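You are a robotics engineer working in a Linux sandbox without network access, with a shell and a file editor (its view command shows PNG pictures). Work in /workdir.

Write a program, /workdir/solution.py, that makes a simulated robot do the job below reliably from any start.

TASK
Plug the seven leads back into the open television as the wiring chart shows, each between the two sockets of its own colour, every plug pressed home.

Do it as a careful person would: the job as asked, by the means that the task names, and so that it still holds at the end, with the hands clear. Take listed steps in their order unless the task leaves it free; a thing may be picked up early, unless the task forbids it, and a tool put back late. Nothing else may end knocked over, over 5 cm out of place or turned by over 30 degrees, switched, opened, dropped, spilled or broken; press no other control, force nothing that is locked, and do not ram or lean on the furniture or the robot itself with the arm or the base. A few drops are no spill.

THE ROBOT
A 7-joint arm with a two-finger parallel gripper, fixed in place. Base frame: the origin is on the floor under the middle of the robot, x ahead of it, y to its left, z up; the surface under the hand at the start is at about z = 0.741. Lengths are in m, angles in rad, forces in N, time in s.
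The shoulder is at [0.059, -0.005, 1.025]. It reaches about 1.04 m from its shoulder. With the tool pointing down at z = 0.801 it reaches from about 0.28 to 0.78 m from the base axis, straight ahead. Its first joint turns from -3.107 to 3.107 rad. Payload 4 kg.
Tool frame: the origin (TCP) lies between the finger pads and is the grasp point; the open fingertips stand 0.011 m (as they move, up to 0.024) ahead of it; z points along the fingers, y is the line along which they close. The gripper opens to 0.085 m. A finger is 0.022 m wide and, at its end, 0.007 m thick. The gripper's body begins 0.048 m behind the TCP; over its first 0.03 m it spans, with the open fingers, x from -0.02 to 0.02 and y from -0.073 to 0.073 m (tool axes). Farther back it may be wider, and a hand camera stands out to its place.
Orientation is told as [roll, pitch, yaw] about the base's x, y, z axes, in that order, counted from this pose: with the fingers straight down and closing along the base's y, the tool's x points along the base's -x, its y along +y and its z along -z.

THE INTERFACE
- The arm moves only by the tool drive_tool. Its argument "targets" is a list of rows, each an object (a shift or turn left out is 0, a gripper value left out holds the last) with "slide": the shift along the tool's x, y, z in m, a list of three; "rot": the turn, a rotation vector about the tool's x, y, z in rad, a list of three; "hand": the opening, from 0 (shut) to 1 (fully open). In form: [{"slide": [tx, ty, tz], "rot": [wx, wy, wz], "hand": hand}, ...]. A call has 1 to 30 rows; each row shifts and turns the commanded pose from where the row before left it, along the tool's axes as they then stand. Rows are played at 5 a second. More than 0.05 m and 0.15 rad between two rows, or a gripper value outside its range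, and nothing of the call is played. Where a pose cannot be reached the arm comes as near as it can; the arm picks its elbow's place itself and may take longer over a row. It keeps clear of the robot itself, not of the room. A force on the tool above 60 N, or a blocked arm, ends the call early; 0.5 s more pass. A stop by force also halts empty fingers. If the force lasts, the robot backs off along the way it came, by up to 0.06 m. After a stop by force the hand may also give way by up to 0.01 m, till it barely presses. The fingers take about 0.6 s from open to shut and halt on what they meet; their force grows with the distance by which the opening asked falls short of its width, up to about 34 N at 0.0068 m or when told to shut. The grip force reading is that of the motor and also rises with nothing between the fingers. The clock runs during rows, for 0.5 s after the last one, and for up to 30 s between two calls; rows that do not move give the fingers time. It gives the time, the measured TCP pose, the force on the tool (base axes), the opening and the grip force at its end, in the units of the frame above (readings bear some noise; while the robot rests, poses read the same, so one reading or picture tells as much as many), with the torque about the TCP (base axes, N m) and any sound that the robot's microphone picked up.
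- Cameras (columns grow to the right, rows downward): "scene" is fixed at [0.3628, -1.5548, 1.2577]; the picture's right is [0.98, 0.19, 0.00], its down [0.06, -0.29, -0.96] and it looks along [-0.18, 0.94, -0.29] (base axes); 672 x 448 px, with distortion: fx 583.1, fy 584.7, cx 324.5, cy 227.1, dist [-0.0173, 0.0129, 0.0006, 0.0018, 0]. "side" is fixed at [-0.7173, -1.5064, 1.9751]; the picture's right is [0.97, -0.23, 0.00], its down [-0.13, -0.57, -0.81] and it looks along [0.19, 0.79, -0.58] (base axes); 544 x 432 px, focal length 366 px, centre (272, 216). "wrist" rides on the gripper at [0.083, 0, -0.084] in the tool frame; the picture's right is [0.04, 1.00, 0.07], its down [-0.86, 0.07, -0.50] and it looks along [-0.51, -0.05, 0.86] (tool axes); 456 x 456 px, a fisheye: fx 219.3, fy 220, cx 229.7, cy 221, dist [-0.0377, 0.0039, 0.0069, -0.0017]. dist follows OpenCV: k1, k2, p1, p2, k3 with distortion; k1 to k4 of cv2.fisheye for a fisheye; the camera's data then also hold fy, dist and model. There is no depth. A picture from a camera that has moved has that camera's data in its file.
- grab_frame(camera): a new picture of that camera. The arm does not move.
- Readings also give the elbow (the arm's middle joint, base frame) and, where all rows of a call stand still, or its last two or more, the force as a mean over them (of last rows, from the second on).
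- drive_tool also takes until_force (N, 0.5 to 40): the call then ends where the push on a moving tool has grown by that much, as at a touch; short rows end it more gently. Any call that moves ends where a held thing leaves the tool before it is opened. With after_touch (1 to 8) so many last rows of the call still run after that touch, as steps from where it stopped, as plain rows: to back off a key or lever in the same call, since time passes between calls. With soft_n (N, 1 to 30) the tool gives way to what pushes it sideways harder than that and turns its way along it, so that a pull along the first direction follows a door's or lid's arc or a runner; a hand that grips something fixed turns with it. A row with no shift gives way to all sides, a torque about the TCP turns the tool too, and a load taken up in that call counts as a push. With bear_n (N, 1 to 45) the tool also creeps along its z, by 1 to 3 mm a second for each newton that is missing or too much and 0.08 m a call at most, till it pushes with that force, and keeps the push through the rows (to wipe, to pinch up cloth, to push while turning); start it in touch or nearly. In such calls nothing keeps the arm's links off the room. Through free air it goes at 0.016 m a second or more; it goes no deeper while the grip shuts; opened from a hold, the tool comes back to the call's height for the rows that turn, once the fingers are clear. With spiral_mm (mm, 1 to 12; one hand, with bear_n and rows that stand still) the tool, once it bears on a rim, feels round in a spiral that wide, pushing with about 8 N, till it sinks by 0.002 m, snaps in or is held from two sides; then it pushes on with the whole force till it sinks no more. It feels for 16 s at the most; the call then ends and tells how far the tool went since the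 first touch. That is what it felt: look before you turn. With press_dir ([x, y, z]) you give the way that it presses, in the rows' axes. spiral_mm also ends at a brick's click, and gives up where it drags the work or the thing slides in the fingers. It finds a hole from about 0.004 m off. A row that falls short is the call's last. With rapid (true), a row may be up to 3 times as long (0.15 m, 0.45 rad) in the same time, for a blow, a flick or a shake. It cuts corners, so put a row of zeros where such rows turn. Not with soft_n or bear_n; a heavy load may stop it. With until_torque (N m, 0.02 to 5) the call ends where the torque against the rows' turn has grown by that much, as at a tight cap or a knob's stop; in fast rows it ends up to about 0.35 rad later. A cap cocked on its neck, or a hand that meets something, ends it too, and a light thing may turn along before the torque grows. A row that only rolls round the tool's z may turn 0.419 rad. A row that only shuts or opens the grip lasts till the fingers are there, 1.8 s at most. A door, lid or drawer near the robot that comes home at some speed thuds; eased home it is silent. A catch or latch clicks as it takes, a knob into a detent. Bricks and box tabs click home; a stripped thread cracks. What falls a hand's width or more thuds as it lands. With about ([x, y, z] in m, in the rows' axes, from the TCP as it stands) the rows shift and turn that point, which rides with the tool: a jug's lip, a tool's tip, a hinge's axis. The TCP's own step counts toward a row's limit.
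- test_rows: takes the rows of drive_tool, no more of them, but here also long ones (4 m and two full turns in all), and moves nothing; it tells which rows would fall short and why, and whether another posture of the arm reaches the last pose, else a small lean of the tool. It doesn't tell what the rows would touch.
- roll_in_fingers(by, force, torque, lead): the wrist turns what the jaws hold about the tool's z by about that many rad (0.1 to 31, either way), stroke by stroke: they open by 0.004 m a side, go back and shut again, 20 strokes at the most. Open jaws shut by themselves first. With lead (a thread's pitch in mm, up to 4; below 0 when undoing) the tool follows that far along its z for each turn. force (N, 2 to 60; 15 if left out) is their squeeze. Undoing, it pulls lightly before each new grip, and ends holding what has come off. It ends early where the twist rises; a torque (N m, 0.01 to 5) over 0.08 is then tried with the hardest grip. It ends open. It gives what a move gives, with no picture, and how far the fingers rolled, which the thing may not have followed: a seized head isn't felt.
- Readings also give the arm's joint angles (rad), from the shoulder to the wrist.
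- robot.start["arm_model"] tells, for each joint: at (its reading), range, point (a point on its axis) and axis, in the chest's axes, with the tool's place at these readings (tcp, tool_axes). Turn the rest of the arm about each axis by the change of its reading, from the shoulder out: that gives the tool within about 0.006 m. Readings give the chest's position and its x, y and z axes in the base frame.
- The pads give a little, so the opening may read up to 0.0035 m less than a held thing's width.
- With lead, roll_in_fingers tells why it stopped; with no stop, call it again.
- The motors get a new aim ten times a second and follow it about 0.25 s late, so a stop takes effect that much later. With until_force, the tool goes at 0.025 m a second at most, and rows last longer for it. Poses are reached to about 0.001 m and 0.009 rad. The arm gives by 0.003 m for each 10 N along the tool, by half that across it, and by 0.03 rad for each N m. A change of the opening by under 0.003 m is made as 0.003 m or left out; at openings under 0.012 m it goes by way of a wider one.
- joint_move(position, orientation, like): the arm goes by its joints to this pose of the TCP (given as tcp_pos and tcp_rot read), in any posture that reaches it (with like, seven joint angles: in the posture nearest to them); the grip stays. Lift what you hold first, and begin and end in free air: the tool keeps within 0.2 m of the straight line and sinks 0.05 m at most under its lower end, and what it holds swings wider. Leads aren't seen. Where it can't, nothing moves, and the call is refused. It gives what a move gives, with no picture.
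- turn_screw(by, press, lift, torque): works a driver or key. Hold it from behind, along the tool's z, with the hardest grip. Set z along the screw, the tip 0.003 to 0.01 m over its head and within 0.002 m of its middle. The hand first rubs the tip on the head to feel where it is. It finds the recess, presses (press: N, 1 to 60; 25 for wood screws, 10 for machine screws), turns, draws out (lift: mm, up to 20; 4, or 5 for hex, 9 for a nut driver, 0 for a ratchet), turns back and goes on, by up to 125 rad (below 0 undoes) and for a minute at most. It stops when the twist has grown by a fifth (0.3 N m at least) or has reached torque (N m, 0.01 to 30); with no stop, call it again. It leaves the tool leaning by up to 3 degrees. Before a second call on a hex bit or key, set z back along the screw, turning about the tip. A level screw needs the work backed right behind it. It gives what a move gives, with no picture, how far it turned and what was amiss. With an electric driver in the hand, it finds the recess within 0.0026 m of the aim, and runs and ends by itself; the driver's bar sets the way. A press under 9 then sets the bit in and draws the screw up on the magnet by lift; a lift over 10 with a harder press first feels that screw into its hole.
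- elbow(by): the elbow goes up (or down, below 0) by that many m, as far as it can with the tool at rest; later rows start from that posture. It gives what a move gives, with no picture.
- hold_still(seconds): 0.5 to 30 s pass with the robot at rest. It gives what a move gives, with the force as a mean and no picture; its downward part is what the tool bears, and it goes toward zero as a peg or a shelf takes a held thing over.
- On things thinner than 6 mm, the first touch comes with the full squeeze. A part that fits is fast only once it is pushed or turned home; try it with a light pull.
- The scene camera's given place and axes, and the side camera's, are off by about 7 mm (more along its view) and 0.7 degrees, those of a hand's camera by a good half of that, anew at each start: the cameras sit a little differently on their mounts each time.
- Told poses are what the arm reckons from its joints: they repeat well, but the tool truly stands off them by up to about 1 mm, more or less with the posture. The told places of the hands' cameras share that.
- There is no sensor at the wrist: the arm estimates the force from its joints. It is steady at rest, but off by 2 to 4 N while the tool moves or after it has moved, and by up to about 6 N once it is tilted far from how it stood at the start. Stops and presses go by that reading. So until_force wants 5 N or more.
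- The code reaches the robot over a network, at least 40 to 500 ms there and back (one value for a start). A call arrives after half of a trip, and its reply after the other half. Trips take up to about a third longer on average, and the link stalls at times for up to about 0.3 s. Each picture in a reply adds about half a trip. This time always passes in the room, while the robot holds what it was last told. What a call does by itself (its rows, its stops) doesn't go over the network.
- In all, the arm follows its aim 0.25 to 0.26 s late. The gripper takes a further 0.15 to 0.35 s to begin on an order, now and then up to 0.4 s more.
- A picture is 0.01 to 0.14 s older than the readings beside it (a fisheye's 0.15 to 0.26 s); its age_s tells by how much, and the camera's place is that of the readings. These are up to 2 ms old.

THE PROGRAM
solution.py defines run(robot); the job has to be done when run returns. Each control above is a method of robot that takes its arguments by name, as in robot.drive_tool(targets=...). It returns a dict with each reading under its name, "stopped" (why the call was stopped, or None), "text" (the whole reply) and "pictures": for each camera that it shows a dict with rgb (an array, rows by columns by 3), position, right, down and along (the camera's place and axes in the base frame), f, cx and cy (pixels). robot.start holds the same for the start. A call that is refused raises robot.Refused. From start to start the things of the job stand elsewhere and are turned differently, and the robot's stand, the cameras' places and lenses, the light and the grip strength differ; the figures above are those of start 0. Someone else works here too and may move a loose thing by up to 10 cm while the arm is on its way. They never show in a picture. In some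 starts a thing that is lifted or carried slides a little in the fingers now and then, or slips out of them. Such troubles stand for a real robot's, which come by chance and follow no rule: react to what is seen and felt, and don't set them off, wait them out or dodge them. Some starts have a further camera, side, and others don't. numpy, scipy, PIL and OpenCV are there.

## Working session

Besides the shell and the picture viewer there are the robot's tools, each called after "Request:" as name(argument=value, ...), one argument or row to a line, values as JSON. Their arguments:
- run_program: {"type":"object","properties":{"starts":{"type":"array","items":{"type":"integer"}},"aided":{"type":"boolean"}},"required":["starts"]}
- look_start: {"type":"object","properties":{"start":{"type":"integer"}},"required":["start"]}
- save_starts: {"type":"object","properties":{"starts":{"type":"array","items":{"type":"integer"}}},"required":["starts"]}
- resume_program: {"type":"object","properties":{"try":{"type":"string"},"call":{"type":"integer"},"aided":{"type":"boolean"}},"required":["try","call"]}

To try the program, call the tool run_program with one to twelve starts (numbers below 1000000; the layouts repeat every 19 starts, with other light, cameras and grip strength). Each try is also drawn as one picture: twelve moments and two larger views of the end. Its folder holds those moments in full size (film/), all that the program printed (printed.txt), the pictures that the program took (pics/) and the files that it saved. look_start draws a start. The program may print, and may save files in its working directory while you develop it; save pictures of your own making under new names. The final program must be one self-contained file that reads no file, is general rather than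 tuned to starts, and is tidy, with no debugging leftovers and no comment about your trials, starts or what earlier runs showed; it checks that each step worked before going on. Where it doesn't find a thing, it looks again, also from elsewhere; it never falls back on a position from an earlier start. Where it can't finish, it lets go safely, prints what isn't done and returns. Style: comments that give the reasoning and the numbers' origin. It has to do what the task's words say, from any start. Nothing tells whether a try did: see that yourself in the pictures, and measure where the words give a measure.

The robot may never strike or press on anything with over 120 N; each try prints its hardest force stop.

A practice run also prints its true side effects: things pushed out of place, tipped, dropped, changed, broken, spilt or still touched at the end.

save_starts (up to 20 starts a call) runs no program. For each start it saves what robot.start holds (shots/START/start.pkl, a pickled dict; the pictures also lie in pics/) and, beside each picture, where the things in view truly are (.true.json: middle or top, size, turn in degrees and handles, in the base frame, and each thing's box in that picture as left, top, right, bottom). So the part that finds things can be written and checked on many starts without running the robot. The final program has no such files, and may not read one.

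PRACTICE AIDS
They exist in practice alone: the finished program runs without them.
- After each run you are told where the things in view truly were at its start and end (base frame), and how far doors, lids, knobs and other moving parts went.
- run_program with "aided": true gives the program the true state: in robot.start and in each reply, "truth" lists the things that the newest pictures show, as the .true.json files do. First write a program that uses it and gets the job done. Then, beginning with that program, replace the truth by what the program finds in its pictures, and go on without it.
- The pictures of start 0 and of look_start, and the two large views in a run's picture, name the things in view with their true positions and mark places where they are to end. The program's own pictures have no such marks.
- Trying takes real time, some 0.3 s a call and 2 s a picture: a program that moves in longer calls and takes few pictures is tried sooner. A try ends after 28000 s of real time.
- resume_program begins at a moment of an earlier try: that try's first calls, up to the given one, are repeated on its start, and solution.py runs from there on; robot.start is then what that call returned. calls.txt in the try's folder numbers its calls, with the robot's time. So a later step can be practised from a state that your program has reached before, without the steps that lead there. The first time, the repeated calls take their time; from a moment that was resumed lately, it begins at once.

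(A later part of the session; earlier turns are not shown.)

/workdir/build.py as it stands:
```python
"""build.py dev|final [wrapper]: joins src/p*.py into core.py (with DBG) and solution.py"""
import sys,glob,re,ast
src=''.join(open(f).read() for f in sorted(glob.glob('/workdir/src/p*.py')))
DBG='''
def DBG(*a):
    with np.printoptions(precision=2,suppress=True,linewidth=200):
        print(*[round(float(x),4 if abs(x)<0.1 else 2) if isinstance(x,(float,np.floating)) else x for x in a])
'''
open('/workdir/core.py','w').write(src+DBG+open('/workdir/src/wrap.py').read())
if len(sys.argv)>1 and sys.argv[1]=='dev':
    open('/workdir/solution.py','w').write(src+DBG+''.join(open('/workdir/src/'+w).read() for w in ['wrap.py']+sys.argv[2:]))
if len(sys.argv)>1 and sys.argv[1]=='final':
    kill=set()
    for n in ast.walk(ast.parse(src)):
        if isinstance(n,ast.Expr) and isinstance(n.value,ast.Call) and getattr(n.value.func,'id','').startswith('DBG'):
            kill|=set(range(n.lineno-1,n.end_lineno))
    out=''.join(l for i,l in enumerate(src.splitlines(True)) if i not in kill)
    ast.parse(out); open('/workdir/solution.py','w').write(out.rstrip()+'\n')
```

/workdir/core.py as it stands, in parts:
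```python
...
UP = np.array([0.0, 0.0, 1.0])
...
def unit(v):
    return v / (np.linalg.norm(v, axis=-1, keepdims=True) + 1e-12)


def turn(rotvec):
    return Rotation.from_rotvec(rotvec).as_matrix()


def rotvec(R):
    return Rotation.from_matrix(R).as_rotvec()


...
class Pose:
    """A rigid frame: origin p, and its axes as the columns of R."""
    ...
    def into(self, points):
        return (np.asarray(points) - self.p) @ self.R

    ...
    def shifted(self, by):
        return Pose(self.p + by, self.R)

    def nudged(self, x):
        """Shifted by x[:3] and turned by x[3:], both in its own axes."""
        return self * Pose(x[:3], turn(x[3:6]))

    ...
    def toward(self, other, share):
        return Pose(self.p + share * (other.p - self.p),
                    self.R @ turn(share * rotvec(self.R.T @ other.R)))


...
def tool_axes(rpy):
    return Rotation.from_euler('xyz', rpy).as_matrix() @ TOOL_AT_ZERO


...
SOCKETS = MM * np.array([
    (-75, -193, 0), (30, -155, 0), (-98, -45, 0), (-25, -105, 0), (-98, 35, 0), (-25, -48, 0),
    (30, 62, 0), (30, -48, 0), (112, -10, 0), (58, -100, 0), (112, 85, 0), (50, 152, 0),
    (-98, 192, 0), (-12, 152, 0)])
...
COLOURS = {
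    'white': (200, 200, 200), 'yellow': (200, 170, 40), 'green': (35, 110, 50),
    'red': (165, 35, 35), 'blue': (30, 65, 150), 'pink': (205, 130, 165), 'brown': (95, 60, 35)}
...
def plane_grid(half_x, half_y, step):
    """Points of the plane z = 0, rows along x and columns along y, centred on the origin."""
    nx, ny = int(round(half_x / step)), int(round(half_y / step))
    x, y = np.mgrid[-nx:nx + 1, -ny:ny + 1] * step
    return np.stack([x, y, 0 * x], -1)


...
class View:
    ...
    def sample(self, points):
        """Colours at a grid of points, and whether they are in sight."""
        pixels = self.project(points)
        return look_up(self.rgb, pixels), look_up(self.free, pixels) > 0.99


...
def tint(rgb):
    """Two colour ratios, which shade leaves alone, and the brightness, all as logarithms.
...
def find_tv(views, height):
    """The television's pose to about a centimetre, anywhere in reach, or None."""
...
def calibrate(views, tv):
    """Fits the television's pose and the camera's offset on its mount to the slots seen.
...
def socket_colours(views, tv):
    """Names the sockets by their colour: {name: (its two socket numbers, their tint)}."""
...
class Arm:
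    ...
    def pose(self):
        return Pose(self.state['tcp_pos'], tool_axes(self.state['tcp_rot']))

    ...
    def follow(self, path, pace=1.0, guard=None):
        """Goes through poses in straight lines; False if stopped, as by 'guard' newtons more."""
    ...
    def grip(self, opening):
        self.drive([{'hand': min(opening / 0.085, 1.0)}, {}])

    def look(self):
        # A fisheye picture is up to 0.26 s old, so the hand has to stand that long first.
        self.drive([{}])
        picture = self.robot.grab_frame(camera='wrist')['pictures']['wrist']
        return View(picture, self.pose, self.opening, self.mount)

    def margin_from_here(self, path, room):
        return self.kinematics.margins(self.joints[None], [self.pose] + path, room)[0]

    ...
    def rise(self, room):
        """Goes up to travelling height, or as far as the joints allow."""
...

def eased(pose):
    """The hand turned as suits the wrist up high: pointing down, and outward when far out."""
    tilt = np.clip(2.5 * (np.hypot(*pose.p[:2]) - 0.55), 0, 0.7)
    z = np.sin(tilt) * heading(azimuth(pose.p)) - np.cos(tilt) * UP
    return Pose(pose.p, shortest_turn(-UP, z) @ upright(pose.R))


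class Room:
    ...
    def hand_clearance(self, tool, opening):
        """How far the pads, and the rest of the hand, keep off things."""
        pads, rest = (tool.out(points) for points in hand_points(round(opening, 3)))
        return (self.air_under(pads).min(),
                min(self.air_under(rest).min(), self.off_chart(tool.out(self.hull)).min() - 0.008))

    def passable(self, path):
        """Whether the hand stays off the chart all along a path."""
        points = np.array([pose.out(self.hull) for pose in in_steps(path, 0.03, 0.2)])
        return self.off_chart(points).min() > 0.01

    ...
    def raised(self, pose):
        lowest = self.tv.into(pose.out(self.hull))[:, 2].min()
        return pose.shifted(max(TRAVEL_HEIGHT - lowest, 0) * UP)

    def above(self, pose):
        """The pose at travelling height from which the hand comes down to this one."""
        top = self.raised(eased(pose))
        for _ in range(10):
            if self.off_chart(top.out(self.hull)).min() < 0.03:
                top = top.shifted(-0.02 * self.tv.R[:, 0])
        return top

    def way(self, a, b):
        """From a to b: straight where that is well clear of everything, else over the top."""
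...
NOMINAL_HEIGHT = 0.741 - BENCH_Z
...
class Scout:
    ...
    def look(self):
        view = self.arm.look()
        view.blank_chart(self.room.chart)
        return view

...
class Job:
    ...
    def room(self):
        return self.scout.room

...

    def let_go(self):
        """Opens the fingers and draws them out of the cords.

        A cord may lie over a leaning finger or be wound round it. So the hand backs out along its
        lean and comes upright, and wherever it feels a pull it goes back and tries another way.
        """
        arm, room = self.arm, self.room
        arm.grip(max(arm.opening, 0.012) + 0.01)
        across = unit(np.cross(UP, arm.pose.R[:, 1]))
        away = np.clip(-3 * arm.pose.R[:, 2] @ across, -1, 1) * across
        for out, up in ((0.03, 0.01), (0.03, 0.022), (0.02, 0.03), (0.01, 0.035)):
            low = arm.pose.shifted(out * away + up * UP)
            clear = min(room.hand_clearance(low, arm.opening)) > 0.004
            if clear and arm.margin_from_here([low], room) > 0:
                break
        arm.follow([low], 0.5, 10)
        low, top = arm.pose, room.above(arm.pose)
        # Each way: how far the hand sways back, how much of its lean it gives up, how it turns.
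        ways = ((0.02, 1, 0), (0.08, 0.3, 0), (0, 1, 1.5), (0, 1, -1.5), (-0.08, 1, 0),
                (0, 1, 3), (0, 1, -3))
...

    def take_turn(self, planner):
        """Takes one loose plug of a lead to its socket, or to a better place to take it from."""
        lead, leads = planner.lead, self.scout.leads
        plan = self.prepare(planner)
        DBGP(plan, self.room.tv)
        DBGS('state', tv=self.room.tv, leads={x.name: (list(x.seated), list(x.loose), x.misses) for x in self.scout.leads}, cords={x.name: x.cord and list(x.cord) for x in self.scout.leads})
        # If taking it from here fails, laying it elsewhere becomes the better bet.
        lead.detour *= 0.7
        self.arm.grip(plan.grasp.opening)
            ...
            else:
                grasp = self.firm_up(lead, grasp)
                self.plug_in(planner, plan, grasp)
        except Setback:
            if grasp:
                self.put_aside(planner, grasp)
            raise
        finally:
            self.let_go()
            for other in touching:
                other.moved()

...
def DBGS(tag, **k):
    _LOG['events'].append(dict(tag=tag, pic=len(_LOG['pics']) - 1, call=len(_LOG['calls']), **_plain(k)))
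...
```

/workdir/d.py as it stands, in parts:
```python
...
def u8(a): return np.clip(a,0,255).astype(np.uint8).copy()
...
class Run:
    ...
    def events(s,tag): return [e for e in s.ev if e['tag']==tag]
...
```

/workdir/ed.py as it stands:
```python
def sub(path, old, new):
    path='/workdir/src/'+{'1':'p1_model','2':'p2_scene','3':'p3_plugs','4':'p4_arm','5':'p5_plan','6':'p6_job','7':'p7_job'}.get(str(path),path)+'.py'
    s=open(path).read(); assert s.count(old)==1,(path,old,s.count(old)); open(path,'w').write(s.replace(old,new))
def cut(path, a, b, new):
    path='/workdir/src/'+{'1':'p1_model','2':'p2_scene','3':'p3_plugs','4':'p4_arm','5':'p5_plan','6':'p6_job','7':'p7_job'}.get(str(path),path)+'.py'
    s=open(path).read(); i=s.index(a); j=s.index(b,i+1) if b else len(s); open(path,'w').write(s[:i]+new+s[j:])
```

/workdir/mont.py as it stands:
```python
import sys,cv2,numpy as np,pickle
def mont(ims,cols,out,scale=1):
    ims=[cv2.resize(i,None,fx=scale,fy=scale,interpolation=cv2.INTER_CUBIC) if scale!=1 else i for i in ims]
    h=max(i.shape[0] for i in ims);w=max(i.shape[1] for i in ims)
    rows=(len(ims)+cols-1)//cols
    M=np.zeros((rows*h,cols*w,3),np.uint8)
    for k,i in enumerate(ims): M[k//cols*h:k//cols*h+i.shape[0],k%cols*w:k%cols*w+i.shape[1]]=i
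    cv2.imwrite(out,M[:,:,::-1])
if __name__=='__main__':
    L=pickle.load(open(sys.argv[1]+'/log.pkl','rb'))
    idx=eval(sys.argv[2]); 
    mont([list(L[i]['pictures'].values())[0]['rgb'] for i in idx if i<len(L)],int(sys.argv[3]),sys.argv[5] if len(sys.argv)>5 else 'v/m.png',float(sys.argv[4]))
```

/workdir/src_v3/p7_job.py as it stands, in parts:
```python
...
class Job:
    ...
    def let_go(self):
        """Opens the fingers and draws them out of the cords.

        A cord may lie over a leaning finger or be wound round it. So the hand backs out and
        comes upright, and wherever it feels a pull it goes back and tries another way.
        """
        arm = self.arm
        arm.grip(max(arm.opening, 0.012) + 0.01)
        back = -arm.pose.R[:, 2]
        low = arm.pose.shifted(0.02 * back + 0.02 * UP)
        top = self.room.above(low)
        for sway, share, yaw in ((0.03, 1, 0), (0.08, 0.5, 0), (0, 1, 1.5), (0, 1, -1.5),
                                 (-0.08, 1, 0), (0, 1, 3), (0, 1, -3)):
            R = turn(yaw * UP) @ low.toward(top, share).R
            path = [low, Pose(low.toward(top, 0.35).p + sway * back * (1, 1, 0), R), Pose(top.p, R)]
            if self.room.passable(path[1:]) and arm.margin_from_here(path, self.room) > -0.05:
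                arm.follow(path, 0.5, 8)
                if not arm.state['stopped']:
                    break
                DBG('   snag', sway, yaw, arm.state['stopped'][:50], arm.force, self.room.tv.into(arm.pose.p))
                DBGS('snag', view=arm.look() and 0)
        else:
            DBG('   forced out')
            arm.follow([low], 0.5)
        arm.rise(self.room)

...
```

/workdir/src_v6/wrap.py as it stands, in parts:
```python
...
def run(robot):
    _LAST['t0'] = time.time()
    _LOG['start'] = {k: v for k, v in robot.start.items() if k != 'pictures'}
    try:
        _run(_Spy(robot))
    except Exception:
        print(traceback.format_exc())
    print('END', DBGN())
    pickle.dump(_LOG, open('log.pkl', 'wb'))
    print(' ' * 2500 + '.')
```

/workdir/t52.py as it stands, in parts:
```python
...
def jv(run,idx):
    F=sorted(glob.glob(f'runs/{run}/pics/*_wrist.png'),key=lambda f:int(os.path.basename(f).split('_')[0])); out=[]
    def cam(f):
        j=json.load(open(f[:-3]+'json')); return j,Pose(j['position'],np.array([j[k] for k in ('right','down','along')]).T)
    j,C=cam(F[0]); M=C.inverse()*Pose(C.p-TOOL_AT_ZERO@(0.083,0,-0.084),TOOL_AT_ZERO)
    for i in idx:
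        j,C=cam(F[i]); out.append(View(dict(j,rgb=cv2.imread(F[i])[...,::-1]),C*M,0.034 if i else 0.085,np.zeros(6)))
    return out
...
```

View /workdir/v/m.png

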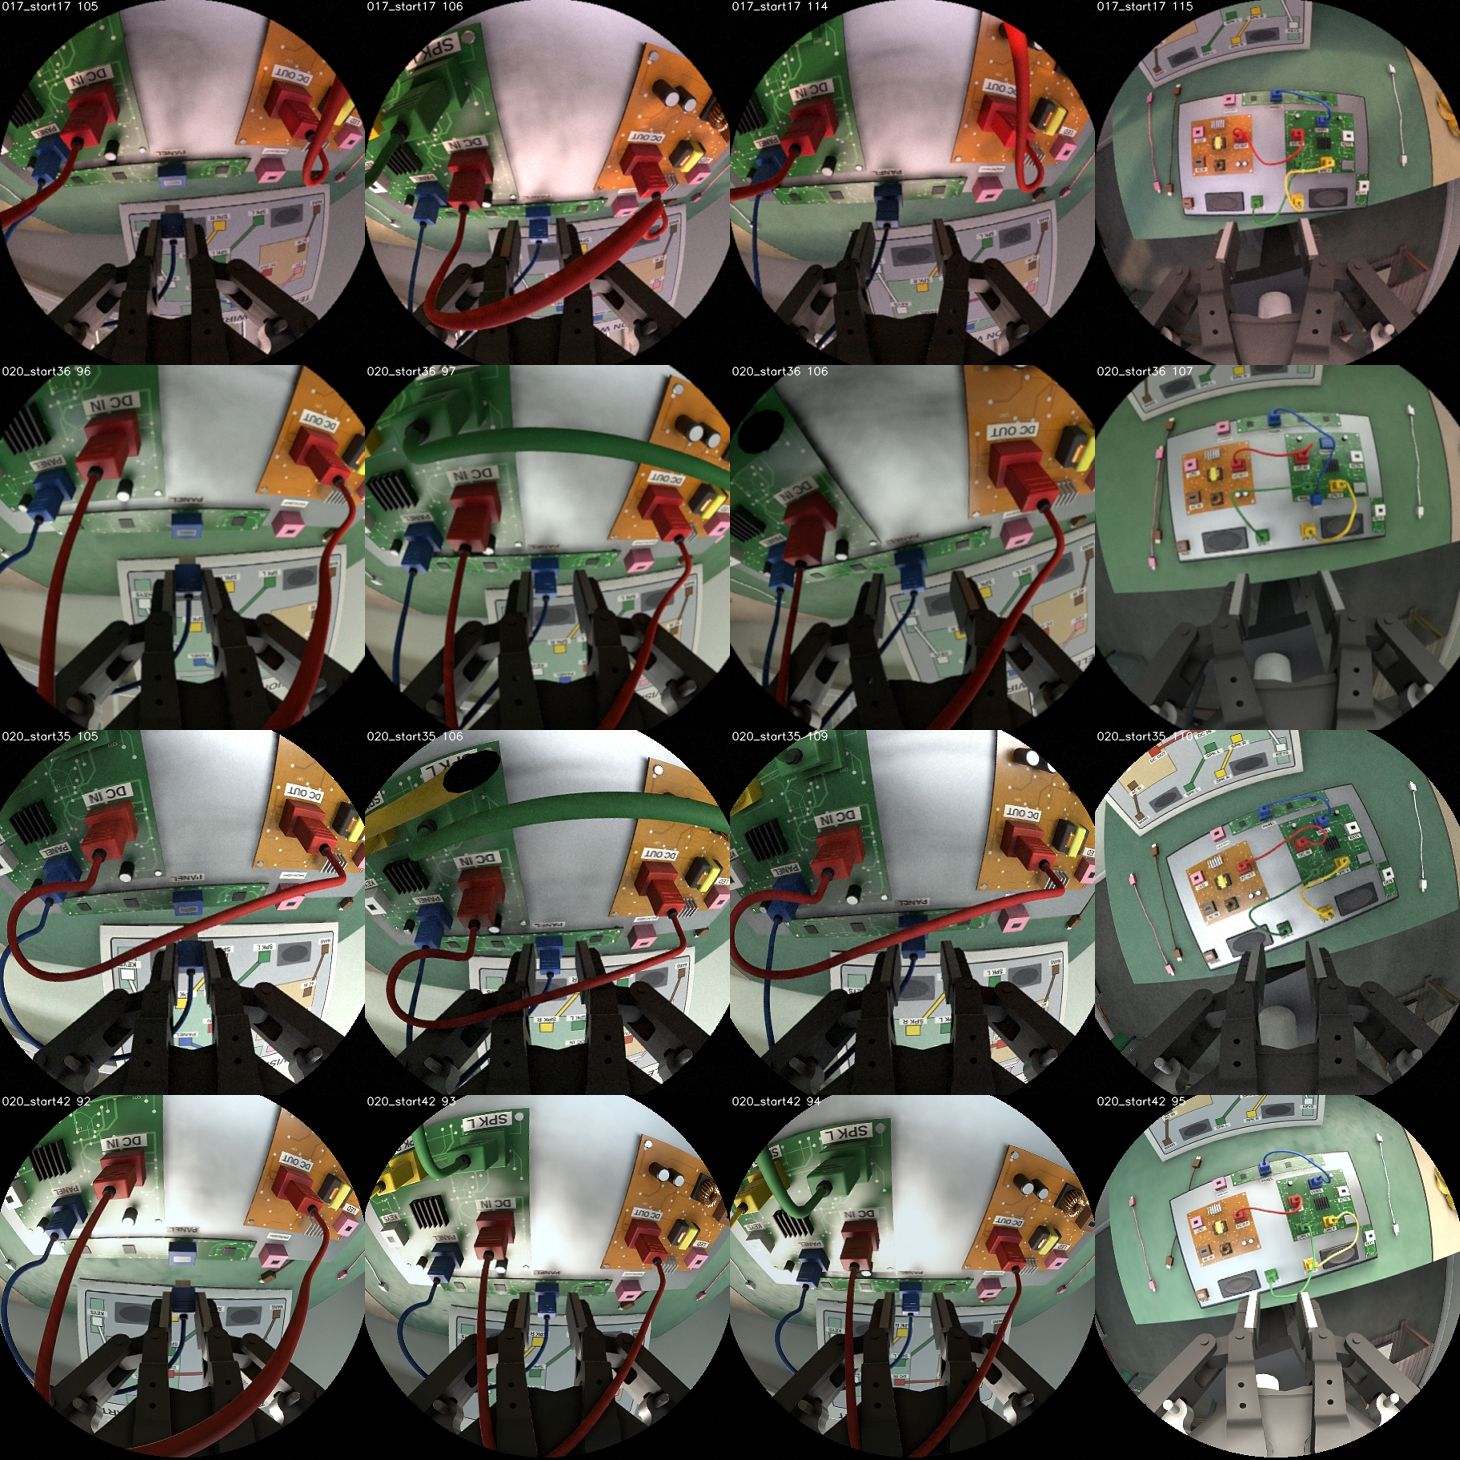

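```bash
cd /workdir && export OMP_NUM_THREADS=1 OPENBLAS_NUM_THREADS=1 && python3 - <<'E'
from d import *
for name in ('020_start36','017_start17','020_start35','017_start18'):
    r=Run(name); e=[e for e in r.events('snag') if r.tv.into(r.L['pics'][e['pic']]['state']['tcp_pos'])[0]>0.035][0]
    p=[q for q in r.events('pushed') if q['call']<e['call']][-1]; print(name,p['call'])
    for i in range(p['call']-1,p['call']+(60 if name=='020_start36' else 5)):
        n,a,s=r.L['calls'][i]
        if n=='drive_tool' and not r.L['calls'][i+1][0]=='grab_frame': print(' ',i+1,a.get('targets'),a.get('until_force'),(r.tv.into(s['tcp_pos'])*1e3).round(),(tool_axes(s['tcp_rot'])[:,2]@r.tv.R).round(2),(np.array(s['ft_force'])@r.tv.R).round(),round(s['grip_width']*1e3),(s['stopped'] or '')[:40],s.get('heard') or '')
E
python3 mkx2.py 020_start36 "[2,3,4,5,6,7,9,8]" "robot.grab_frame(camera='scene'); arm.grip(0.028); arm.look(); arm.follow([arm.pose.shifted(tv.R@(-0.03,0,0.01))],0.5,10)" && python3 build.py dev x2.py
```

```text
020_start36 595
  595 1 None [ 98. -10.  31.] [ 0.57  0.   -0.82] [-2. -0. 16.] 18  
  596 1 None [ 98. -10.  31.] [ 0.56  0.   -0.83] [4. 1. 2.] 18  
  597 2 None [ 98. -10.  31.] [ 0.56  0.   -0.83] [-0.  0.  1.] 28  
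  598 2 10 [ 68. -10.  38.] [ 0.56  0.01 -0.83] [ 5.  2. -4.] 28  
  599 14 8 [65. -9. 40.] [ 0.49  0.02 -0.87] [ 2. -0. -2.] 28 stopped in row 3: the force on the tool  
  602 2 None [ 67. -10.  38.] [ 0.56  0.   -0.83] [-0. -0.  0.] 28  
  603 11 8 [63. -9. 40.] [ 0.55  0.02 -0.84] [ 3.  0. -2.] 28 stopped in row 1: the force on the tool  
  606 1 None [ 66. -10.  39.] [ 0.56  0.   -0.83] [-1.  1. -1.] 28  
  607 28 8 [ 68. -11.  40.] [ 0.54 -0.02 -0.84] [ 1.  0. -2.] 28 stopped in row 4: the force on the tool  
  610 2 None [ 67. -10.  39.] [ 0.56 -0.   -0.83] [ 0.  1. -0.] 28  
  611 15 8 [85. -9. 48.] [ 0.45  0.02 -0.89] [-1. -0. -3.] 28 stopped in row 3: the force on the tool  
  614 2 None [68. -9. 40.] [ 0.56 -0.   -0.83] [ 1. -0. -1.] 28  
  615 30 8 [70. -9. 40.] [ 0.55 -0.06 -0.83] [ 3. -0. -3.] 28 stopped in row 6: the force on the tool  
  618 4 None [ 67. -10.  39.] [ 0.56  0.   -0.83] [ 1. -1.  0.] 28  
  619 2 None [68. -9. 38.] [ 0.56  0.01 -0.83] [ 2. -1. -3.] 44  
  620 14 12 [ 65. -10.  40.] [ 0.49  0.03 -0.87] [ 2. -1. -4.] 44 stopped in row 3: the force on the tool  
  623 2 None [ 68. -10.  38.] [ 0.56 -0.   -0.83] [ 0. -0. -3.] 45  
  624 2 None [68. -9. 38.] [ 0.56  0.   -0.83] [ 1. -0. -3.] 44  
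  625 11 12 [ 62. -10.  39.] [ 0.55  0.02 -0.83] [ 1. -1. -4.] 44 stopped in row 1: the force on the tool  
  628 1 None [67. -9. 39.] [ 0.57 -0.   -0.83] [-1. -2. -1.] 45  
  629 2 None [67. -9. 39.] [ 0.56 -0.   -0.83] [-0. -2. -1.] 45  
  630 28 12 [ 69. -10.  41.] [ 0.51 -0.03 -0.86] [ 2.  1. -4.] 44 stopped in row 5: the force on the tool  
  633 4 None [ 67. -10.  39.] [ 0.56  0.01 -0.83] [-1. -0. -1.] 45  
  634 2 None [ 67. -10.  39.] [ 0.56  0.   -0.83] [-1. -0. -1.] 45  
  635 15 12 [ 86. -11.  47.] [ 0.45  0.02 -0.89] [-0. -0. -5.] 44 stopped in row 3: the force on the tool  
  638 2 None [ 68. -10.  39.] [ 0.56  0.   -0.83] [ 2. -1. -0.] 45  
  639 2 None [ 68. -10.  39.] [ 0.56  0.   -0.83] [ 2. -1.  0.] 45  
  640 30 12 [ 71. -10.  39.] [ 0.54 -0.06 -0.84] [ 4.  1. -2.] 44 stopped in row 6: the force on the tool  
  643 5 None [ 66. -10.  39.] [ 0.56 -0.   -0.83] [0. 2. 0.] 45  
  644 5 None [ 67. -10. 193.] [ 0.02  0.01 -1.  ] [-1. -2. -1.] 45  pop, thud, thud
  645 1 None [ 66. -10. 194.] [ 0.01 -0.01 -1.  ] [ 0. -0.  0.] 45  
  647 3 None [-90.  -2. 218.] [ 0.3  -0.   -0.95] [ 1. -1. -0.] 45  
  650 1 None [-67. -16. 218.] [ 0.31  0.01 -0.95] [-0.  0. -1.] 45  
  653 1 None [-68. -15. 218.] [ 0.3   0.01 -0.95] [2. 1. 0.] 45  
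017_start17 579
  579 1 None [95. -9. 31.] [ 0.62  0.01 -0.79] [-2.  1. 15.] 18  snap
  580 1 None [95. -9. 30.] [ 0.61  0.01 -0.79] [2. 0. 3.] 18  
  581 2 None [ 94. -10.  29.] [ 0.6   0.01 -0.8 ] [-0. -0. -2.] 28  
  582 2 10 [ 65. -10.  37.] [ 0.6   0.01 -0.8 ] [ 5. -0. -5.] 27  
  583 15 8 [ 63. -11.  38.] [ 0.54  0.02 -0.84] [ 2. -1. -6.] 28 stopped in row 3: the force on the tool  
020_start35 578
  578 1 None [ 92. -10.  29.] [ 0.56  0.   -0.83] [-4.  3. 20.] 18  
  579 1 None [ 92. -10.  29.] [ 0.56  0.01 -0.83] [1. 0. 5.] 18  
  580 2 None [ 91. -10.  28.] [ 0.55  0.01 -0.84] [-2.  2.  2.] 28  
  581 2 10 [ 62. -10.  36.] [ 0.55  0.01 -0.84] [ 4.  3. -4.] 28  
  582 14 8 [60. -9. 39.] [ 0.47  0.03 -0.88] [ 2.  2. -3.] 28 stopped in row 3: the force on the tool  
017_start18 511
  511 1 None [ 98. -10.  30.] [ 0.63  0.   -0.78] [-3.  1. 19.] 18  snap
  512 1 None [ 98. -10.  30.] [ 0.62  0.   -0.79] [1. 0. 4.] 18  
  513 2 None [ 98. -10.  30.] [ 0.62  0.   -0.79] [-1.  1.  1.] 28  
  514 2 10 [67. -9. 37.] [ 0.61  0.01 -0.79] [ 2.  2. -4.] 28  
  515 14 8 [ 64. -11.  41.] [ 0.52  0.02 -0.85] [ 2.  2. -5.] 28 stopped in row 3: the force on the tool  
```

Request:
resume_program(
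  try="020_start36",
  call=596,
  aided=true,
)

```text
start 36: the program ran to its end; ended at 1326 s after 9 calls; force stops 0; side effects: tw red lead is still touched; tw blue lead is still touched; picture: runs/023_start36/film.png
truly, at the start (base frame, m): brown lead middle [0.58, 0.085, 0.749]; brown plug middle [0.464, 0.134, 0.752], turned -114.0 degrees; brown plug middle [0.696, 0.038, 0.752], turned -115.0 degrees; pink lead middle [0.6, 0.18, 0.751]; pink plug middle [0.477, 0.171, 0.752], turned -92.0 degrees; pink plug middle [0.716, 0.219, 0.752], turned -64.0 degrees; red lead middle [0.649, 0.175, 0.749]; red plug middle [0.521, 0.214, 0.752], turned -106.0 degrees; red plug middle [0.777, 0.139, 0.752], turned -105.0 degrees; blue lead middle [0.413, -0.548, 0.749]; blue plug middle [0.288, -0.51, 0.752], turned -106.0 degrees; blue plug middle [0.539, -0.584, 0.752], turned -106.0 degrees; green lead middle [0.535, 0.28, 0.749]; green plug middle [0.401, 0.278, 0.752], turned -88.0 degrees; green plug middle [0.668, 0.286, 0.752], turned -88.0 degrees; yellow lead middle [0.507, -0.411, 0.749]
truly, at the end (base frame, m): brown plug middle [0.696, 0.038, 0.752], turned -115.0 degrees; pink plug middle [0.412, 0.175, 0.752], turned -108.0 degrees; pink plug middle [0.639, 0.075, 0.752], turned -111.0 degrees; red lead middle [0.49, -0.141, 0.852]; red plug middle [0.514, -0.078, 0.792], turned -106.0 degrees; red plug middle [0.487, -0.186, 0.793], turned -105.0 degrees; blue lead middle [0.513, -0.202, 0.853]; blue plug middle [0.575, -0.168, 0.793], turned -104.0 degrees; blue plug middle [0.502, -0.242, 0.792], turned -104.0 degrees; green lead middle [0.431, -0.095, 0.836]; green plug middle [0.434, -0.171, 0.793], turned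 -104.0 degrees; yellow plug middle [0.42, -0.228, 0.793], turned -104.0 degrees; white lead middle [0.472, -0.496, 0.749]; white plug middle [0.343, -0.459, 0.752], turned -106.0 degrees; white plug middle [0.601, -0.531, 0.752], turned -106.0 degrees; open television middle [0.47, -0.131, 0.768], turned -104.0 degrees
                                                                                                                                                                                                                                                                                                                                                                                                                                                                                                                                                                                                                                                                                                                                                                                                                                                                                                                                                                                                                                                                                                                                                                                                                                                                                                                                                                                                                                                                                                                                                                                                                                                                                                                                                                                                                                                                                                                                                                                                                                                                                                                                                              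                                                                                                                                                                                                                                                                                                                                                                                                                                    .
```

```bash
cd /workdir && cut -c1-160 runs/023_start36/printed.txt; diff <(head -596 runs/023_start36/calls.txt) <(head -596 runs/020_start36/calls.txt) | head -3; ls runs/023_start36/pics runs/023_start36/film; python3 - <<'E'
import cv2,glob
from mont import mont
F=sorted(glob.glob('runs/023_start36/pics/*.png'))
mont([cv2.imread(f)[...,::-1] for f in F],2,'v/m.png',1)
E
```

```text
0.0179 [3.97 0.58 2.21] [ 98.07 -10.07  31.25] None
d 2 None True [ 97. -10.  30.] [ 0.56  0.   -0.83] [-0.  1.  2.] 28 
d 2 10 True [67. -9. 38.] [ 0.55  0.01 -0.83] [ 4.  2. -3.] 28 
END pic 4 call 9 real 34 cpu 4
                                                                                                                                                                
runs/023_start36/film:
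00_0s.png
01_42s.png
02_87s.png
03_165s.png
04_240s.png
05_337s.png
06_476s.png
07_655s.png
08_898s.png
09_1049s.png
10_1235s.png
11_1326s.png

runs/023_start36/pics:
654_wrist.json
654_wrist.png
655_scene.json
655_scene.png
658_wrist.json
658_wrist.png
661_wrist.json
661_wrist.png
```

View /workdir/v/m.png

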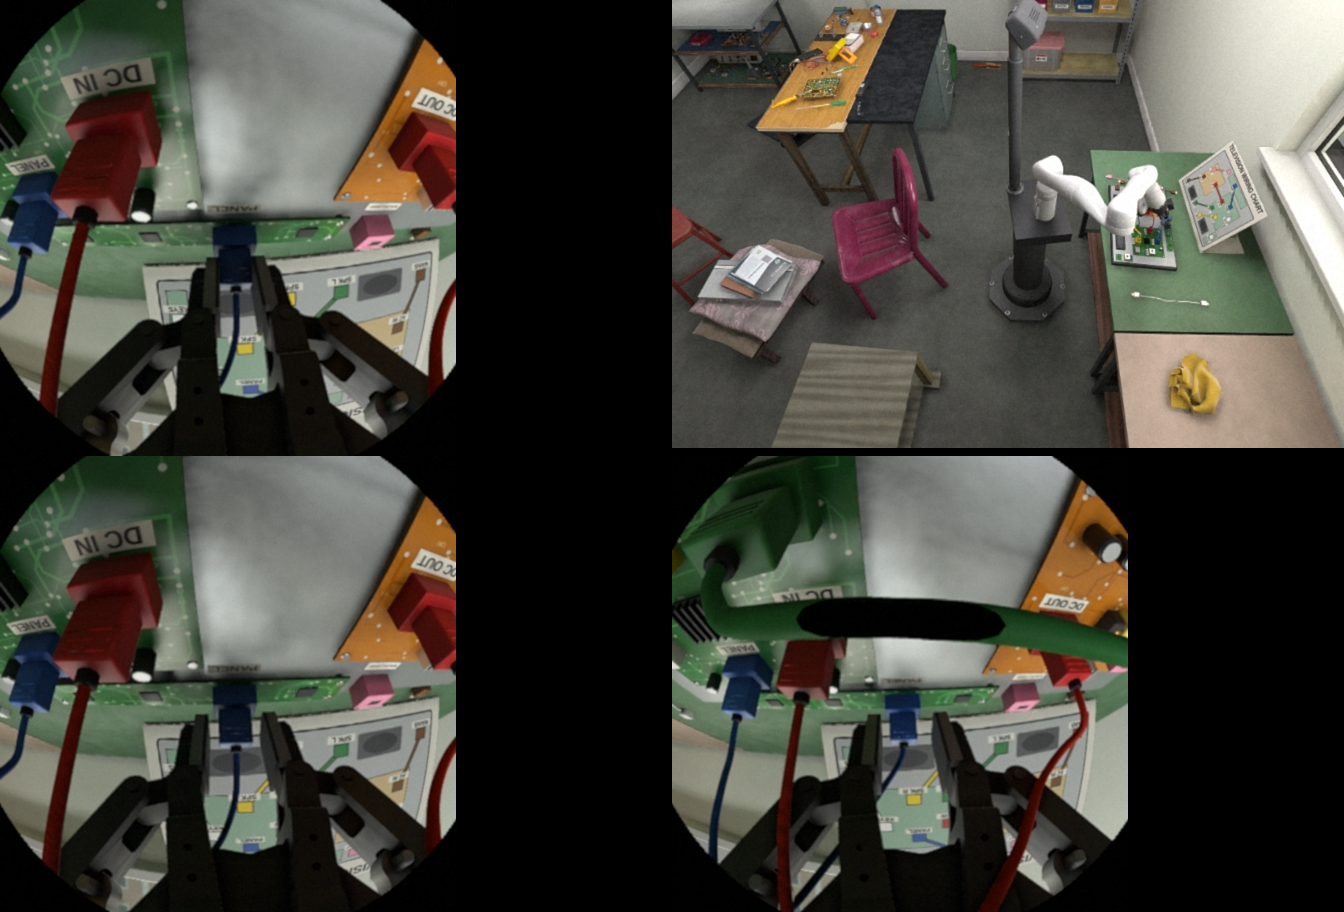

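```bash
cd /workdir && export OMP_NUM_THREADS=1 OPENBLAS_NUM_THREADS=1 && sed -i "s/^    print(' ' \* 2500 + '.')/    if len(_LOG['calls']) > 150: print(' ' * 2500 + '.')/" src/wrap.py && python3 mkx2.py 020_start36 "[2,3,4,5,6,7,9,8]" "_exp(job,arm,sc.room,tv)" && cp src/x2.py src/x36.py && cat > src/x3.py <<'E'

def _exp(job,arm,room,tv):
    arm.grip(0.028); arm.follow([arm.pose.shifted(tv.R@(-0.03,0,0.01))],0.5,10)
    low=arm.pose
    a=Pose(low.p+0.01*UP,turn(0.5*tv.R[:,0])@low.R); DBG(room.hand_clearance(a,0.028),arm.margin_from_here([a,room.raised(a)],room))
    arm.follow([a],0.5,8); arm.look()
    arm.follow([room.raised(a)],0.5,8)
E
python3 build.py dev x36.py x3.py
cat > rs.sh <<'E'
d=$(ls -d runs/* | tail -1); python3 - $d <<'F'
import cv2,glob,sys
from mont import mont
F=sorted(glob.glob(sys.argv[1]+'/pics/*wrist.png'))[1:]
mont([cv2.imread(f)[...,::-1] for f in F],min(4,len(F)),'v/m.png',0.75)
F
E
```

```text
(no output)
```

Request:
resume_program(
  try="020_start36",
  call=596,
)

```text
start 36: the program ran to its end; ended at 1335 s after 10 calls; force stops 0; side effects: none; picture: runs/024_start36/film.png
truly, at the start (base frame, m): brown lead middle [0.58, 0.085, 0.749]; brown plug middle [0.464, 0.134, 0.752], turned -114.0 degrees; brown plug middle [0.696, 0.038, 0.752], turned -115.0 degrees; pink lead middle [0.6, 0.18, 0.751]; pink plug middle [0.477, 0.171, 0.752], turned -92.0 degrees; pink plug middle [0.716, 0.219, 0.752], turned -64.0 degrees; red lead middle [0.649, 0.175, 0.749]; red plug middle [0.521, 0.214, 0.752], turned -106.0 degrees; red plug middle [0.777, 0.139, 0.752], turned -105.0 degrees; blue lead middle [0.413, -0.548, 0.749]; blue plug middle [0.288, -0.51, 0.752], turned -106.0 degrees; blue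 plug middle [0.539, -0.584, 0.752], turned -106.0 degrees; green lead middle [0.535, 0.28, 0.749]; green plug middle [0.401, 0.278, 0.752], turned -88.0 degrees; green plug middle [0.668, 0.286, 0.752], turned -88.0 degrees; yellow lead middle [0.507, -0.411, 0.749]
truly, at the end (base frame, m): brown lead middle [0.58, 0.085, 0.749]; brown plug middle [0.464, 0.134, 0.752], turned -114.0 degrees; brown plug middle [0.696, 0.038, 0.752], turned -115.0 degrees; pink lead middle [0.526, 0.125, 0.749]; pink plug middle [0.412, 0.175, 0.752], turned -108.0 degrees; pink plug middle [0.639, 0.075, 0.752], turned -111.0 degrees; red lead middle [0.486, -0.143, 0.85]; red plug middle [0.514, -0.078, 0.792], turned -106.0 degrees; red plug middle [0.486, -0.185, 0.793], turned -104.0 degrees; blue lead middle [0.519, -0.208, 0.854]; blue plug middle [0.575, -0.168, 0.793], turned -104.0 degrees; blue plug middle [0.502, -0.242, 0.792], turned -103.0 degrees; green lead middle [0.431, -0.095, 0.836]; green plug middle [0.434, -0.171, 0.793], turned -104.0 degrees; yellow lead middle [0.38, -0.186, 0.856]; yellow plug middle [0.42, -0.228, 0.793], turned -104.0 degrees
0.0179 [3.97 0.58 2.21] [ 98.07 -10.07  31.25] None
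d 2 None True [ 97. -10.  30.] [ 0.56  0.   -0.83] [2. 0. 1.] 28 
d 2 10 True [ 68. -10.  38.] [ 0.55  0.01 -0.83] [ 3.  1. -4.] 28 
(np.float64(0.029649765973166528), np.float64(0.0035239785732885734)) 0.33
d 8 8 True [ 67. -11.  50.] [ 0.56  0.4  -0.73] [ 1. -1. -0.] 28 
d 7 8 True [ 67. -10. 205.] [ 0.56  0.41 -0.72] [ 0.  0. -1.] 28 
END pic 3 call 10 real 49 cpu 3
```

```bash
cd /workdir && bash rs.sh
```

```text
(no output)
```

View /workdir/v/m.png

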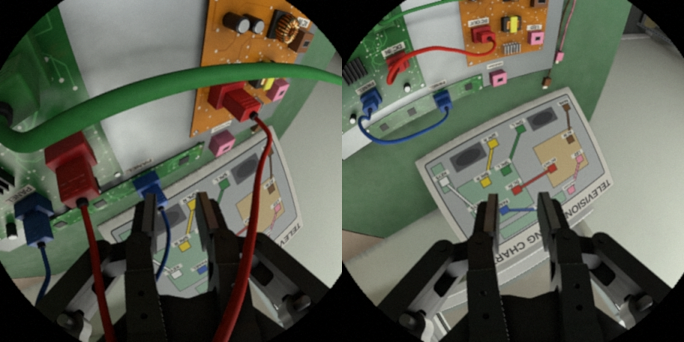

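```bash
cd /workdir && export OMP_NUM_THREADS=1 OPENBLAS_NUM_THREADS=1 && python3 - <<'E'
from ed import *
cut(7,'    def let_go(self):','    def take_turn(','''    def ways_up(self, lead):
        """Paths from here up to travelling height, each of which sheds a cord in another way."""
        low, room = self.arm.pose, self.room
        top, across = room.above(low), unit(np.cross(UP, low.R[:, 1]))
        back = np.clip(-3 * low.R[:, 2] @ across, -1, 1) * across
        cord_side = np.sign(low.into(room.tv.out(SOCKETS[lead.sockets]))[:, 1].sum())

        def turned(sway, yaw):
            """Coming upright drops a cord that lies on a finger; turning unwinds one."""
            R = turn(yaw * UP) @ top.R
            return [Pose(low.toward(top, 0.35).p + sway * back, R), Pose(top.p, R)]

        def dipped(side):
            """A finger's knuckle holds a cord like a barb, until it is dipped by 30 degrees."""
            pose = Pose(low.p + 0.01 * UP, turn(0.5 * side * across) @ low.R)
            lacking = max(0.003 - min(room.hand_clearance(pose, self.arm.opening)), 0)
            return [pose.shifted(lacking * UP), Pose(top.p, pose.R)]

        return [turned(0.02, 0), dipped(cord_side), turned(0, 1.5), turned(0, -1.5),
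                turned(-0.08, 0), dipped(-cord_side), turned(0, 3), turned(0, -3)]

    def let_go(self, lead):
        """Opens the fingers and draws them out of the cords.

        The hand backs out along its lean and then rises. Wherever it feels a pull, it goes back
        and tries another way.
        """
        arm, room = self.arm, self.room
        arm.grip(max(arm.opening, 0.012) + 0.01)
        across = unit(np.cross(UP, arm.pose.R[:, 1]))
        away = np.clip(-3 * arm.pose.R[:, 2] @ across, -1, 1) * across
        for out, up in ((0.03, 0.01), (0.03, 0.022), (0.02, 0.03), (0.01, 0.035)):
            low = arm.pose.shifted(out * away + up * UP)
            clear = min(room.hand_clearance(low, arm.opening)) > 0.004
            if clear and arm.margin_from_here([low], room) > 0:
                break
        arm.follow([low], 0.5, 10)
        low = arm.pose
        # 8 N is just over the force reading's error. A second round opens wider and pulls harder.
        rounds = ((None, 8), (0.045, 12))
        for (opening, guard), path in itertools.product(rounds, self.ways_up(lead)):
            if room.passable([low] + path) and arm.margin_from_here(path, room) > -0.05:
                if opening:
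                    arm.grip(opening)
                arm.follow(path, 0.5, guard)
                if not arm.state['stopped']:
                    break
                DBG('   snag', rotvec(path[0].R @ low.R.T) @ room.tv.R, arm.force, self.room.tv.into(arm.pose.p))
                DBGS('snag', view=arm.look() and 0)
                arm.follow([low], 0.5)
        arm.rise(room)

''')
sub(7,'            self.let_go()\n','            self.let_go(lead)\n')
sub(7,'''        across = unit(np.cross(UP, arm.pose.R[:, 1]))
        away = np.clip(-3 * arm.pose.R[:, 2] @ across, -1, 1) * across
''','')
sub(7,'out * away + up','out * lean_of(arm.pose) + up')
sub(7,'''        low, room = self.arm.pose, self.room
        top, across = room.above(low), unit(np.cross(UP, low.R[:, 1]))
        back = np.clip(-3 * low.R[:, 2] @ across, -1, 1) * across
''','''        room, low = self.room, self.arm.pose
        top, across = room.above(low), unit(np.cross(UP, low.R[:, 1]))
''')
sub(7,'sway * back','sway * lean_of(low)')
sub(5,'def eased(pose):','''def lean_of(pose):
    """The level direction in which the hand leans, fading out under 20 degrees of lean."""
    across = unit(np.cross(UP, pose.R[:, 1]))
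    return np.clip(-3 * pose.R[:, 2] @ across, -1, 1) * across


def eased(pose):''')
E
cat > src/x3.py <<'E'

def _exp(job,arm,room,tv):
    job.let_go([l for l in job.scout.leads if l.done][-1])
E
python3 build.py dev x36.py x3.py; grep -n "name" src/p3_plugs.py; cat > t56.py <<'E'
from t52 import *
T={}
for d in sorted(glob.glob('runs/017_*')+glob.glob('runs/02[01]_*')):
    run=os.path.basename(d)
    if run.endswith('39'): continue
    if run<'021': w=Run(run).wiring
    else:
        V=jv(run,range(9)); tv,m=calibrate(V[2:8],find_tv(V[:2],NOMINAL_HEIGHT)); V[8].camera=V[8].told.nudged(m); w=socket_colours(V[2:8],tv)
    T[run]=np.array([c for p,c in sorted(w.values(),key=lambda x:min(x[0]))]); o=[sorted(map(int,p)) for p,c in w.values()]
    if o!=[[2*i,2*i+1] for i in range(7)]: print(run,o); print(T[run].round(2))
pickle.dump(T,open('v/tints.pkl','wb')); A=np.array(list(T.values())); print(np.hstack([tint(list(COLOURS.values())),A.mean(0),A.std(0)]).round(2))
E
python3 t56.py
```

```text
29:    def __init__(self, name, tints, bench):
40:        greys = np.geomspace(0.03, 0.2 if name == 'white' else 1.3, 12)
43:        others = np.min([distance(colour, lit) for colour in tints if colour != name], 0)
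44:        self.any_face = likeness(distance(name, any_light), np.minimum(room, others + 0.08))
45:        self.lit_face = likeness(distance(name, lit), np.minimum(room, others))
48:        self.rgb, self.length = colour_of(tints[name]), CORD_LENGTHS[name]
49:        self.tip_half = MM * np.array([4, 6 if name in ('red', 'blue', 'brown') else 4, 2.5])
488:Cord = collections.namedtuple('Cord', 'points evidence')
021_start105 [[0, 1], [12, 13], [4, 5], [6, 7], [8, 9], [10, 11], [2, 3]]
[[-0.    0.01  5.58]
 [ 0.    0.19  5.51]
 [-0.37  0.23  5.02]
 [ 0.55  0.46  4.97]
 [-0.26 -0.46  5.09]
 [ 0.07  0.03  5.51]
 [ 0.18  0.38  5.02]]
[[ 0.    0.    5.36 -0.    0.01  5.5   0.03  0.03  0.05]
 [ 0.11  1.08  4.84  0.06  0.68  5.19  0.05  0.21  0.15]
 [-0.67  0.16  4.26 -0.36  0.19  4.73  0.05  0.05  0.12]
 [ 0.94  0.54  4.29  0.64  0.46  4.7   0.08  0.11  0.13]
 [-0.43 -0.85  4.39 -0.22 -0.47  4.82  0.05  0.08  0.14]
 [ 0.3  -0.01  5.17  0.23  0.05  5.27  0.05  0.05  0.09]
 [ 0.28  0.51  4.27  0.18  0.28  4.8   0.04  0.07  0.09]]
```

Request:
resume_program(
  try="020_start36",
  call=596,
)

```text
start 36: the program ran to its end; ended at 1339 s after 12 calls; force stops 0; side effects: none; picture: runs/025_start36/film.png
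truly, at the start (base frame, m): brown lead middle [0.58, 0.085, 0.749]; brown plug middle [0.464, 0.134, 0.752], turned -114.0 degrees; brown plug middle [0.696, 0.038, 0.752], turned -115.0 degrees; pink lead middle [0.6, 0.18, 0.751]; pink plug middle [0.477, 0.171, 0.752], turned -92.0 degrees; pink plug middle [0.716, 0.219, 0.752], turned -64.0 degrees; red lead middle [0.649, 0.175, 0.749]; red plug middle [0.521, 0.214, 0.752], turned -106.0 degrees; red plug middle [0.777, 0.139, 0.752], turned -105.0 degrees; blue lead middle [0.413, -0.548, 0.749]; blue plug middle [0.288, -0.51, 0.752], turned -106.0 degrees; blue plug middle [0.539, -0.584, 0.752], turned -106.0 degrees; green lead middle [0.535, 0.28, 0.749]; green plug middle [0.401, 0.278, 0.752], turned -88.0 degrees; green plug middle [0.668, 0.286, 0.752], turned -88.0 degrees; yellow lead middle [0.507, -0.411, 0.749]
truly, at the end (base frame, m): brown lead middle [0.58, 0.085, 0.749]; brown plug middle [0.464, 0.134, 0.752], turned -114.0 degrees; brown plug middle [0.696, 0.038, 0.752], turned -115.0 degrees; pink lead middle [0.526, 0.125, 0.749]; pink plug middle [0.412, 0.175, 0.752], turned -108.0 degrees; pink plug middle [0.639, 0.075, 0.752], turned -111.0 degrees; red lead middle [0.49, -0.144, 0.852]; red plug middle [0.513, -0.079, 0.792], turned -106.0 degrees; red plug middle [0.486, -0.186, 0.793], turned -105.0 degrees; blue lead middle [0.519, -0.208, 0.856]; blue plug middle [0.574, -0.169, 0.793], turned -104.0 degrees; blue plug middle [0.499, -0.243, 0.793], turned -104.0 degrees; green lead middle [0.43, -0.095, 0.836]; green plug middle [0.382, -0.074, 0.793], turned 73.0 degrees; green plug middle [0.433, -0.171, 0.793], turned -104.0 degrees; yellow lead middle [0.378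, -0.186, 0.856]
0.0179 [3.97 0.58 2.21] [ 98.07 -10.07  31.25] None
d 2 None True [ 97. -10.  30.] [ 0.56  0.   -0.83] [2. 0. 0.] 28 
d 2 10 True [67. -9. 38.] [ 0.55  0.01 -0.83] [ 3.  1. -3.] 28 
d 14 8 False [ 66. -10.  40.] [ 0.5   0.02 -0.86] [ 1. -1. -4.] 28 
   snag [-0.01  0.57  0.  ] [ 1.2 -0.9 -4.1] [ 0.07 -0.01  0.04]
d 1 None True [67. -9. 39.] [ 0.55  0.01 -0.84] [ 0. -1. -3.] 28 
d 15 8 True [ 66.  -8. 194.] [ 0.56  0.4  -0.73] [ 0. -1. -1.] 28 
d 6 None True [ 66.  -8. 194.] [ 0.01 -0.   -1.  ] [ 1. -1. -0.] 28 
END pic 3 call 12 real 53 cpu 3
```

```bash
cd /workdir && export OMP_NUM_THREADS=1 OPENBLAS_NUM_THREADS=1 && sed -n 1,62p src/p3_plugs.py; cat > t57.py <<'E'
from t52 import *
run='021_start105'; V=jv(run,range(9)); tv,m=calibrate(V[2:9],find_tv(V[:2],NOMINAL_HEIGHT)); w=socket_colours(V[2:9],tv)
for n,(p,c) in w.items(): print(n,[int(k) for k in p],c.round(2))
g=plane_grid(0.022,0.022,0.0006)[::-1,::-1]
mont([u8(v.sample(tv.out(s+g))[0]) for v in V[2:9] for s in SOCKETS],14,'v/m.png',1)
E
python3 t57.py
```

```text
# ---------------------------------------------------------------------------
# Finding plugs
# ---------------------------------------------------------------------------

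def colour_of(a_tint):
    return np.exp(a_tint @ np.array([[0.707, -0.707, 0], [0.408, 0.408, -0.816], [1, 1, 1]])) - 12


def shades(a_tint, gains, sheens=(0,)):
    """The tints that a paint takes in more or less light and with more or less sheen."""
    rgb = colour_of(a_tint)
    return tint([np.clip(gain * (rgb + sheen * rgb.min()), 0, 255)
                 for gain in gains for sheen in sheens])


def tint_distance(tints, samples):
    """Distance to the nearest sample; brightness counts a quarter."""
    scale = np.float32([1, 1, 0.25])
    a, b = tints * scale, samples * scale
    squares = (a * a).sum(-1)[..., None] - 2 * a @ b.T + (b * b).sum(-1)
    return np.sqrt(np.maximum(squares.min(-1), 1e-6))


class Paint:
    """Tells how much pixels look like one lead, by tables over all colours."""

    LEVELS = 64

    def __init__(self, name, tints, bench):
        every = tint((np.indices([self.LEVELS] * 3).reshape(3, -1).T + 0.5) * 256 / self.LEVELS)
        lit, any_light = np.geomspace(0.6, 1.4, 5), np.geomspace(0.2, 1.4, 10)

        def distance(colour, gains):
            sheens = (0,) if colour == 'white' else (-0.6, -0.4, -0.2, 0, 0.3)
            return tint_distance(every, shades(tints[colour], gains, sheens))

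        def likeness(own, rival):
            return np.exp(-0.5 * (own / 0.16) ** 2) / (1 + ((own + 0.01) / (rival + 0.01)) ** 3)

        greys = np.geomspace(0.03, 0.2 if name == 'white' else 1.3, 12)
        room = tint_distance(every, np.vstack([shades(bench, np.geomspace(0.3, 2, 10)),
                                               shades(tints['white'], greys)]))
        others = np.min([distance(colour, lit) for colour in tints if colour != name], 0)
        self.any_face = likeness(distance(name, any_light), np.minimum(room, others + 0.08))
        self.lit_face = likeness(distance(name, lit), np.minimum(room, others))
        metal = shades(tints['white'] + (0.03, 0.06, 0), np.geomspace(0.55, 1.5, 6))
        self.metal = np.exp(-0.5 * (tint_distance(every, metal) / 0.1) ** 2)
        self.rgb, self.length = colour_of(tints[name]), CORD_LENGTHS[name]
        self.tip_half = MM * np.array([4, 6 if name in ('red', 'blue', 'brown') else 4, 2.5])

    def index(self, rgb):
        r, g, b = np.moveaxis((rgb * (self.LEVELS / 256)).astype(int), -1, 0)
        return (r * self.LEVELS + g) * self.LEVELS + b


def unlike(rgb, background):
    """0 where a colour is that of its background, toward 1 where it stands out."""
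    squares = (((tint(rgb) - tint(background)) * np.float32([1, 1, 0.35])) ** 2).sum(-1)
    return squares ** 2 / (squares ** 2 + 0.075 ** 4)


def plug_candidates(views, paint, tv, around, reach, taken):
white [1, 0] [-0.    0.01  5.58]
yellow [13, 12] [0.19 0.39 5.02]
green [4, 5] [-0.38  0.23  5.04]
red [6, 7] [0.55 0.46 4.95]
blue [9, 8] [-0.25 -0.45  5.1 ]
pink [11, 10] [0.07 0.03 5.52]
brown [3, 2] [0.   0.19 5.51]
```

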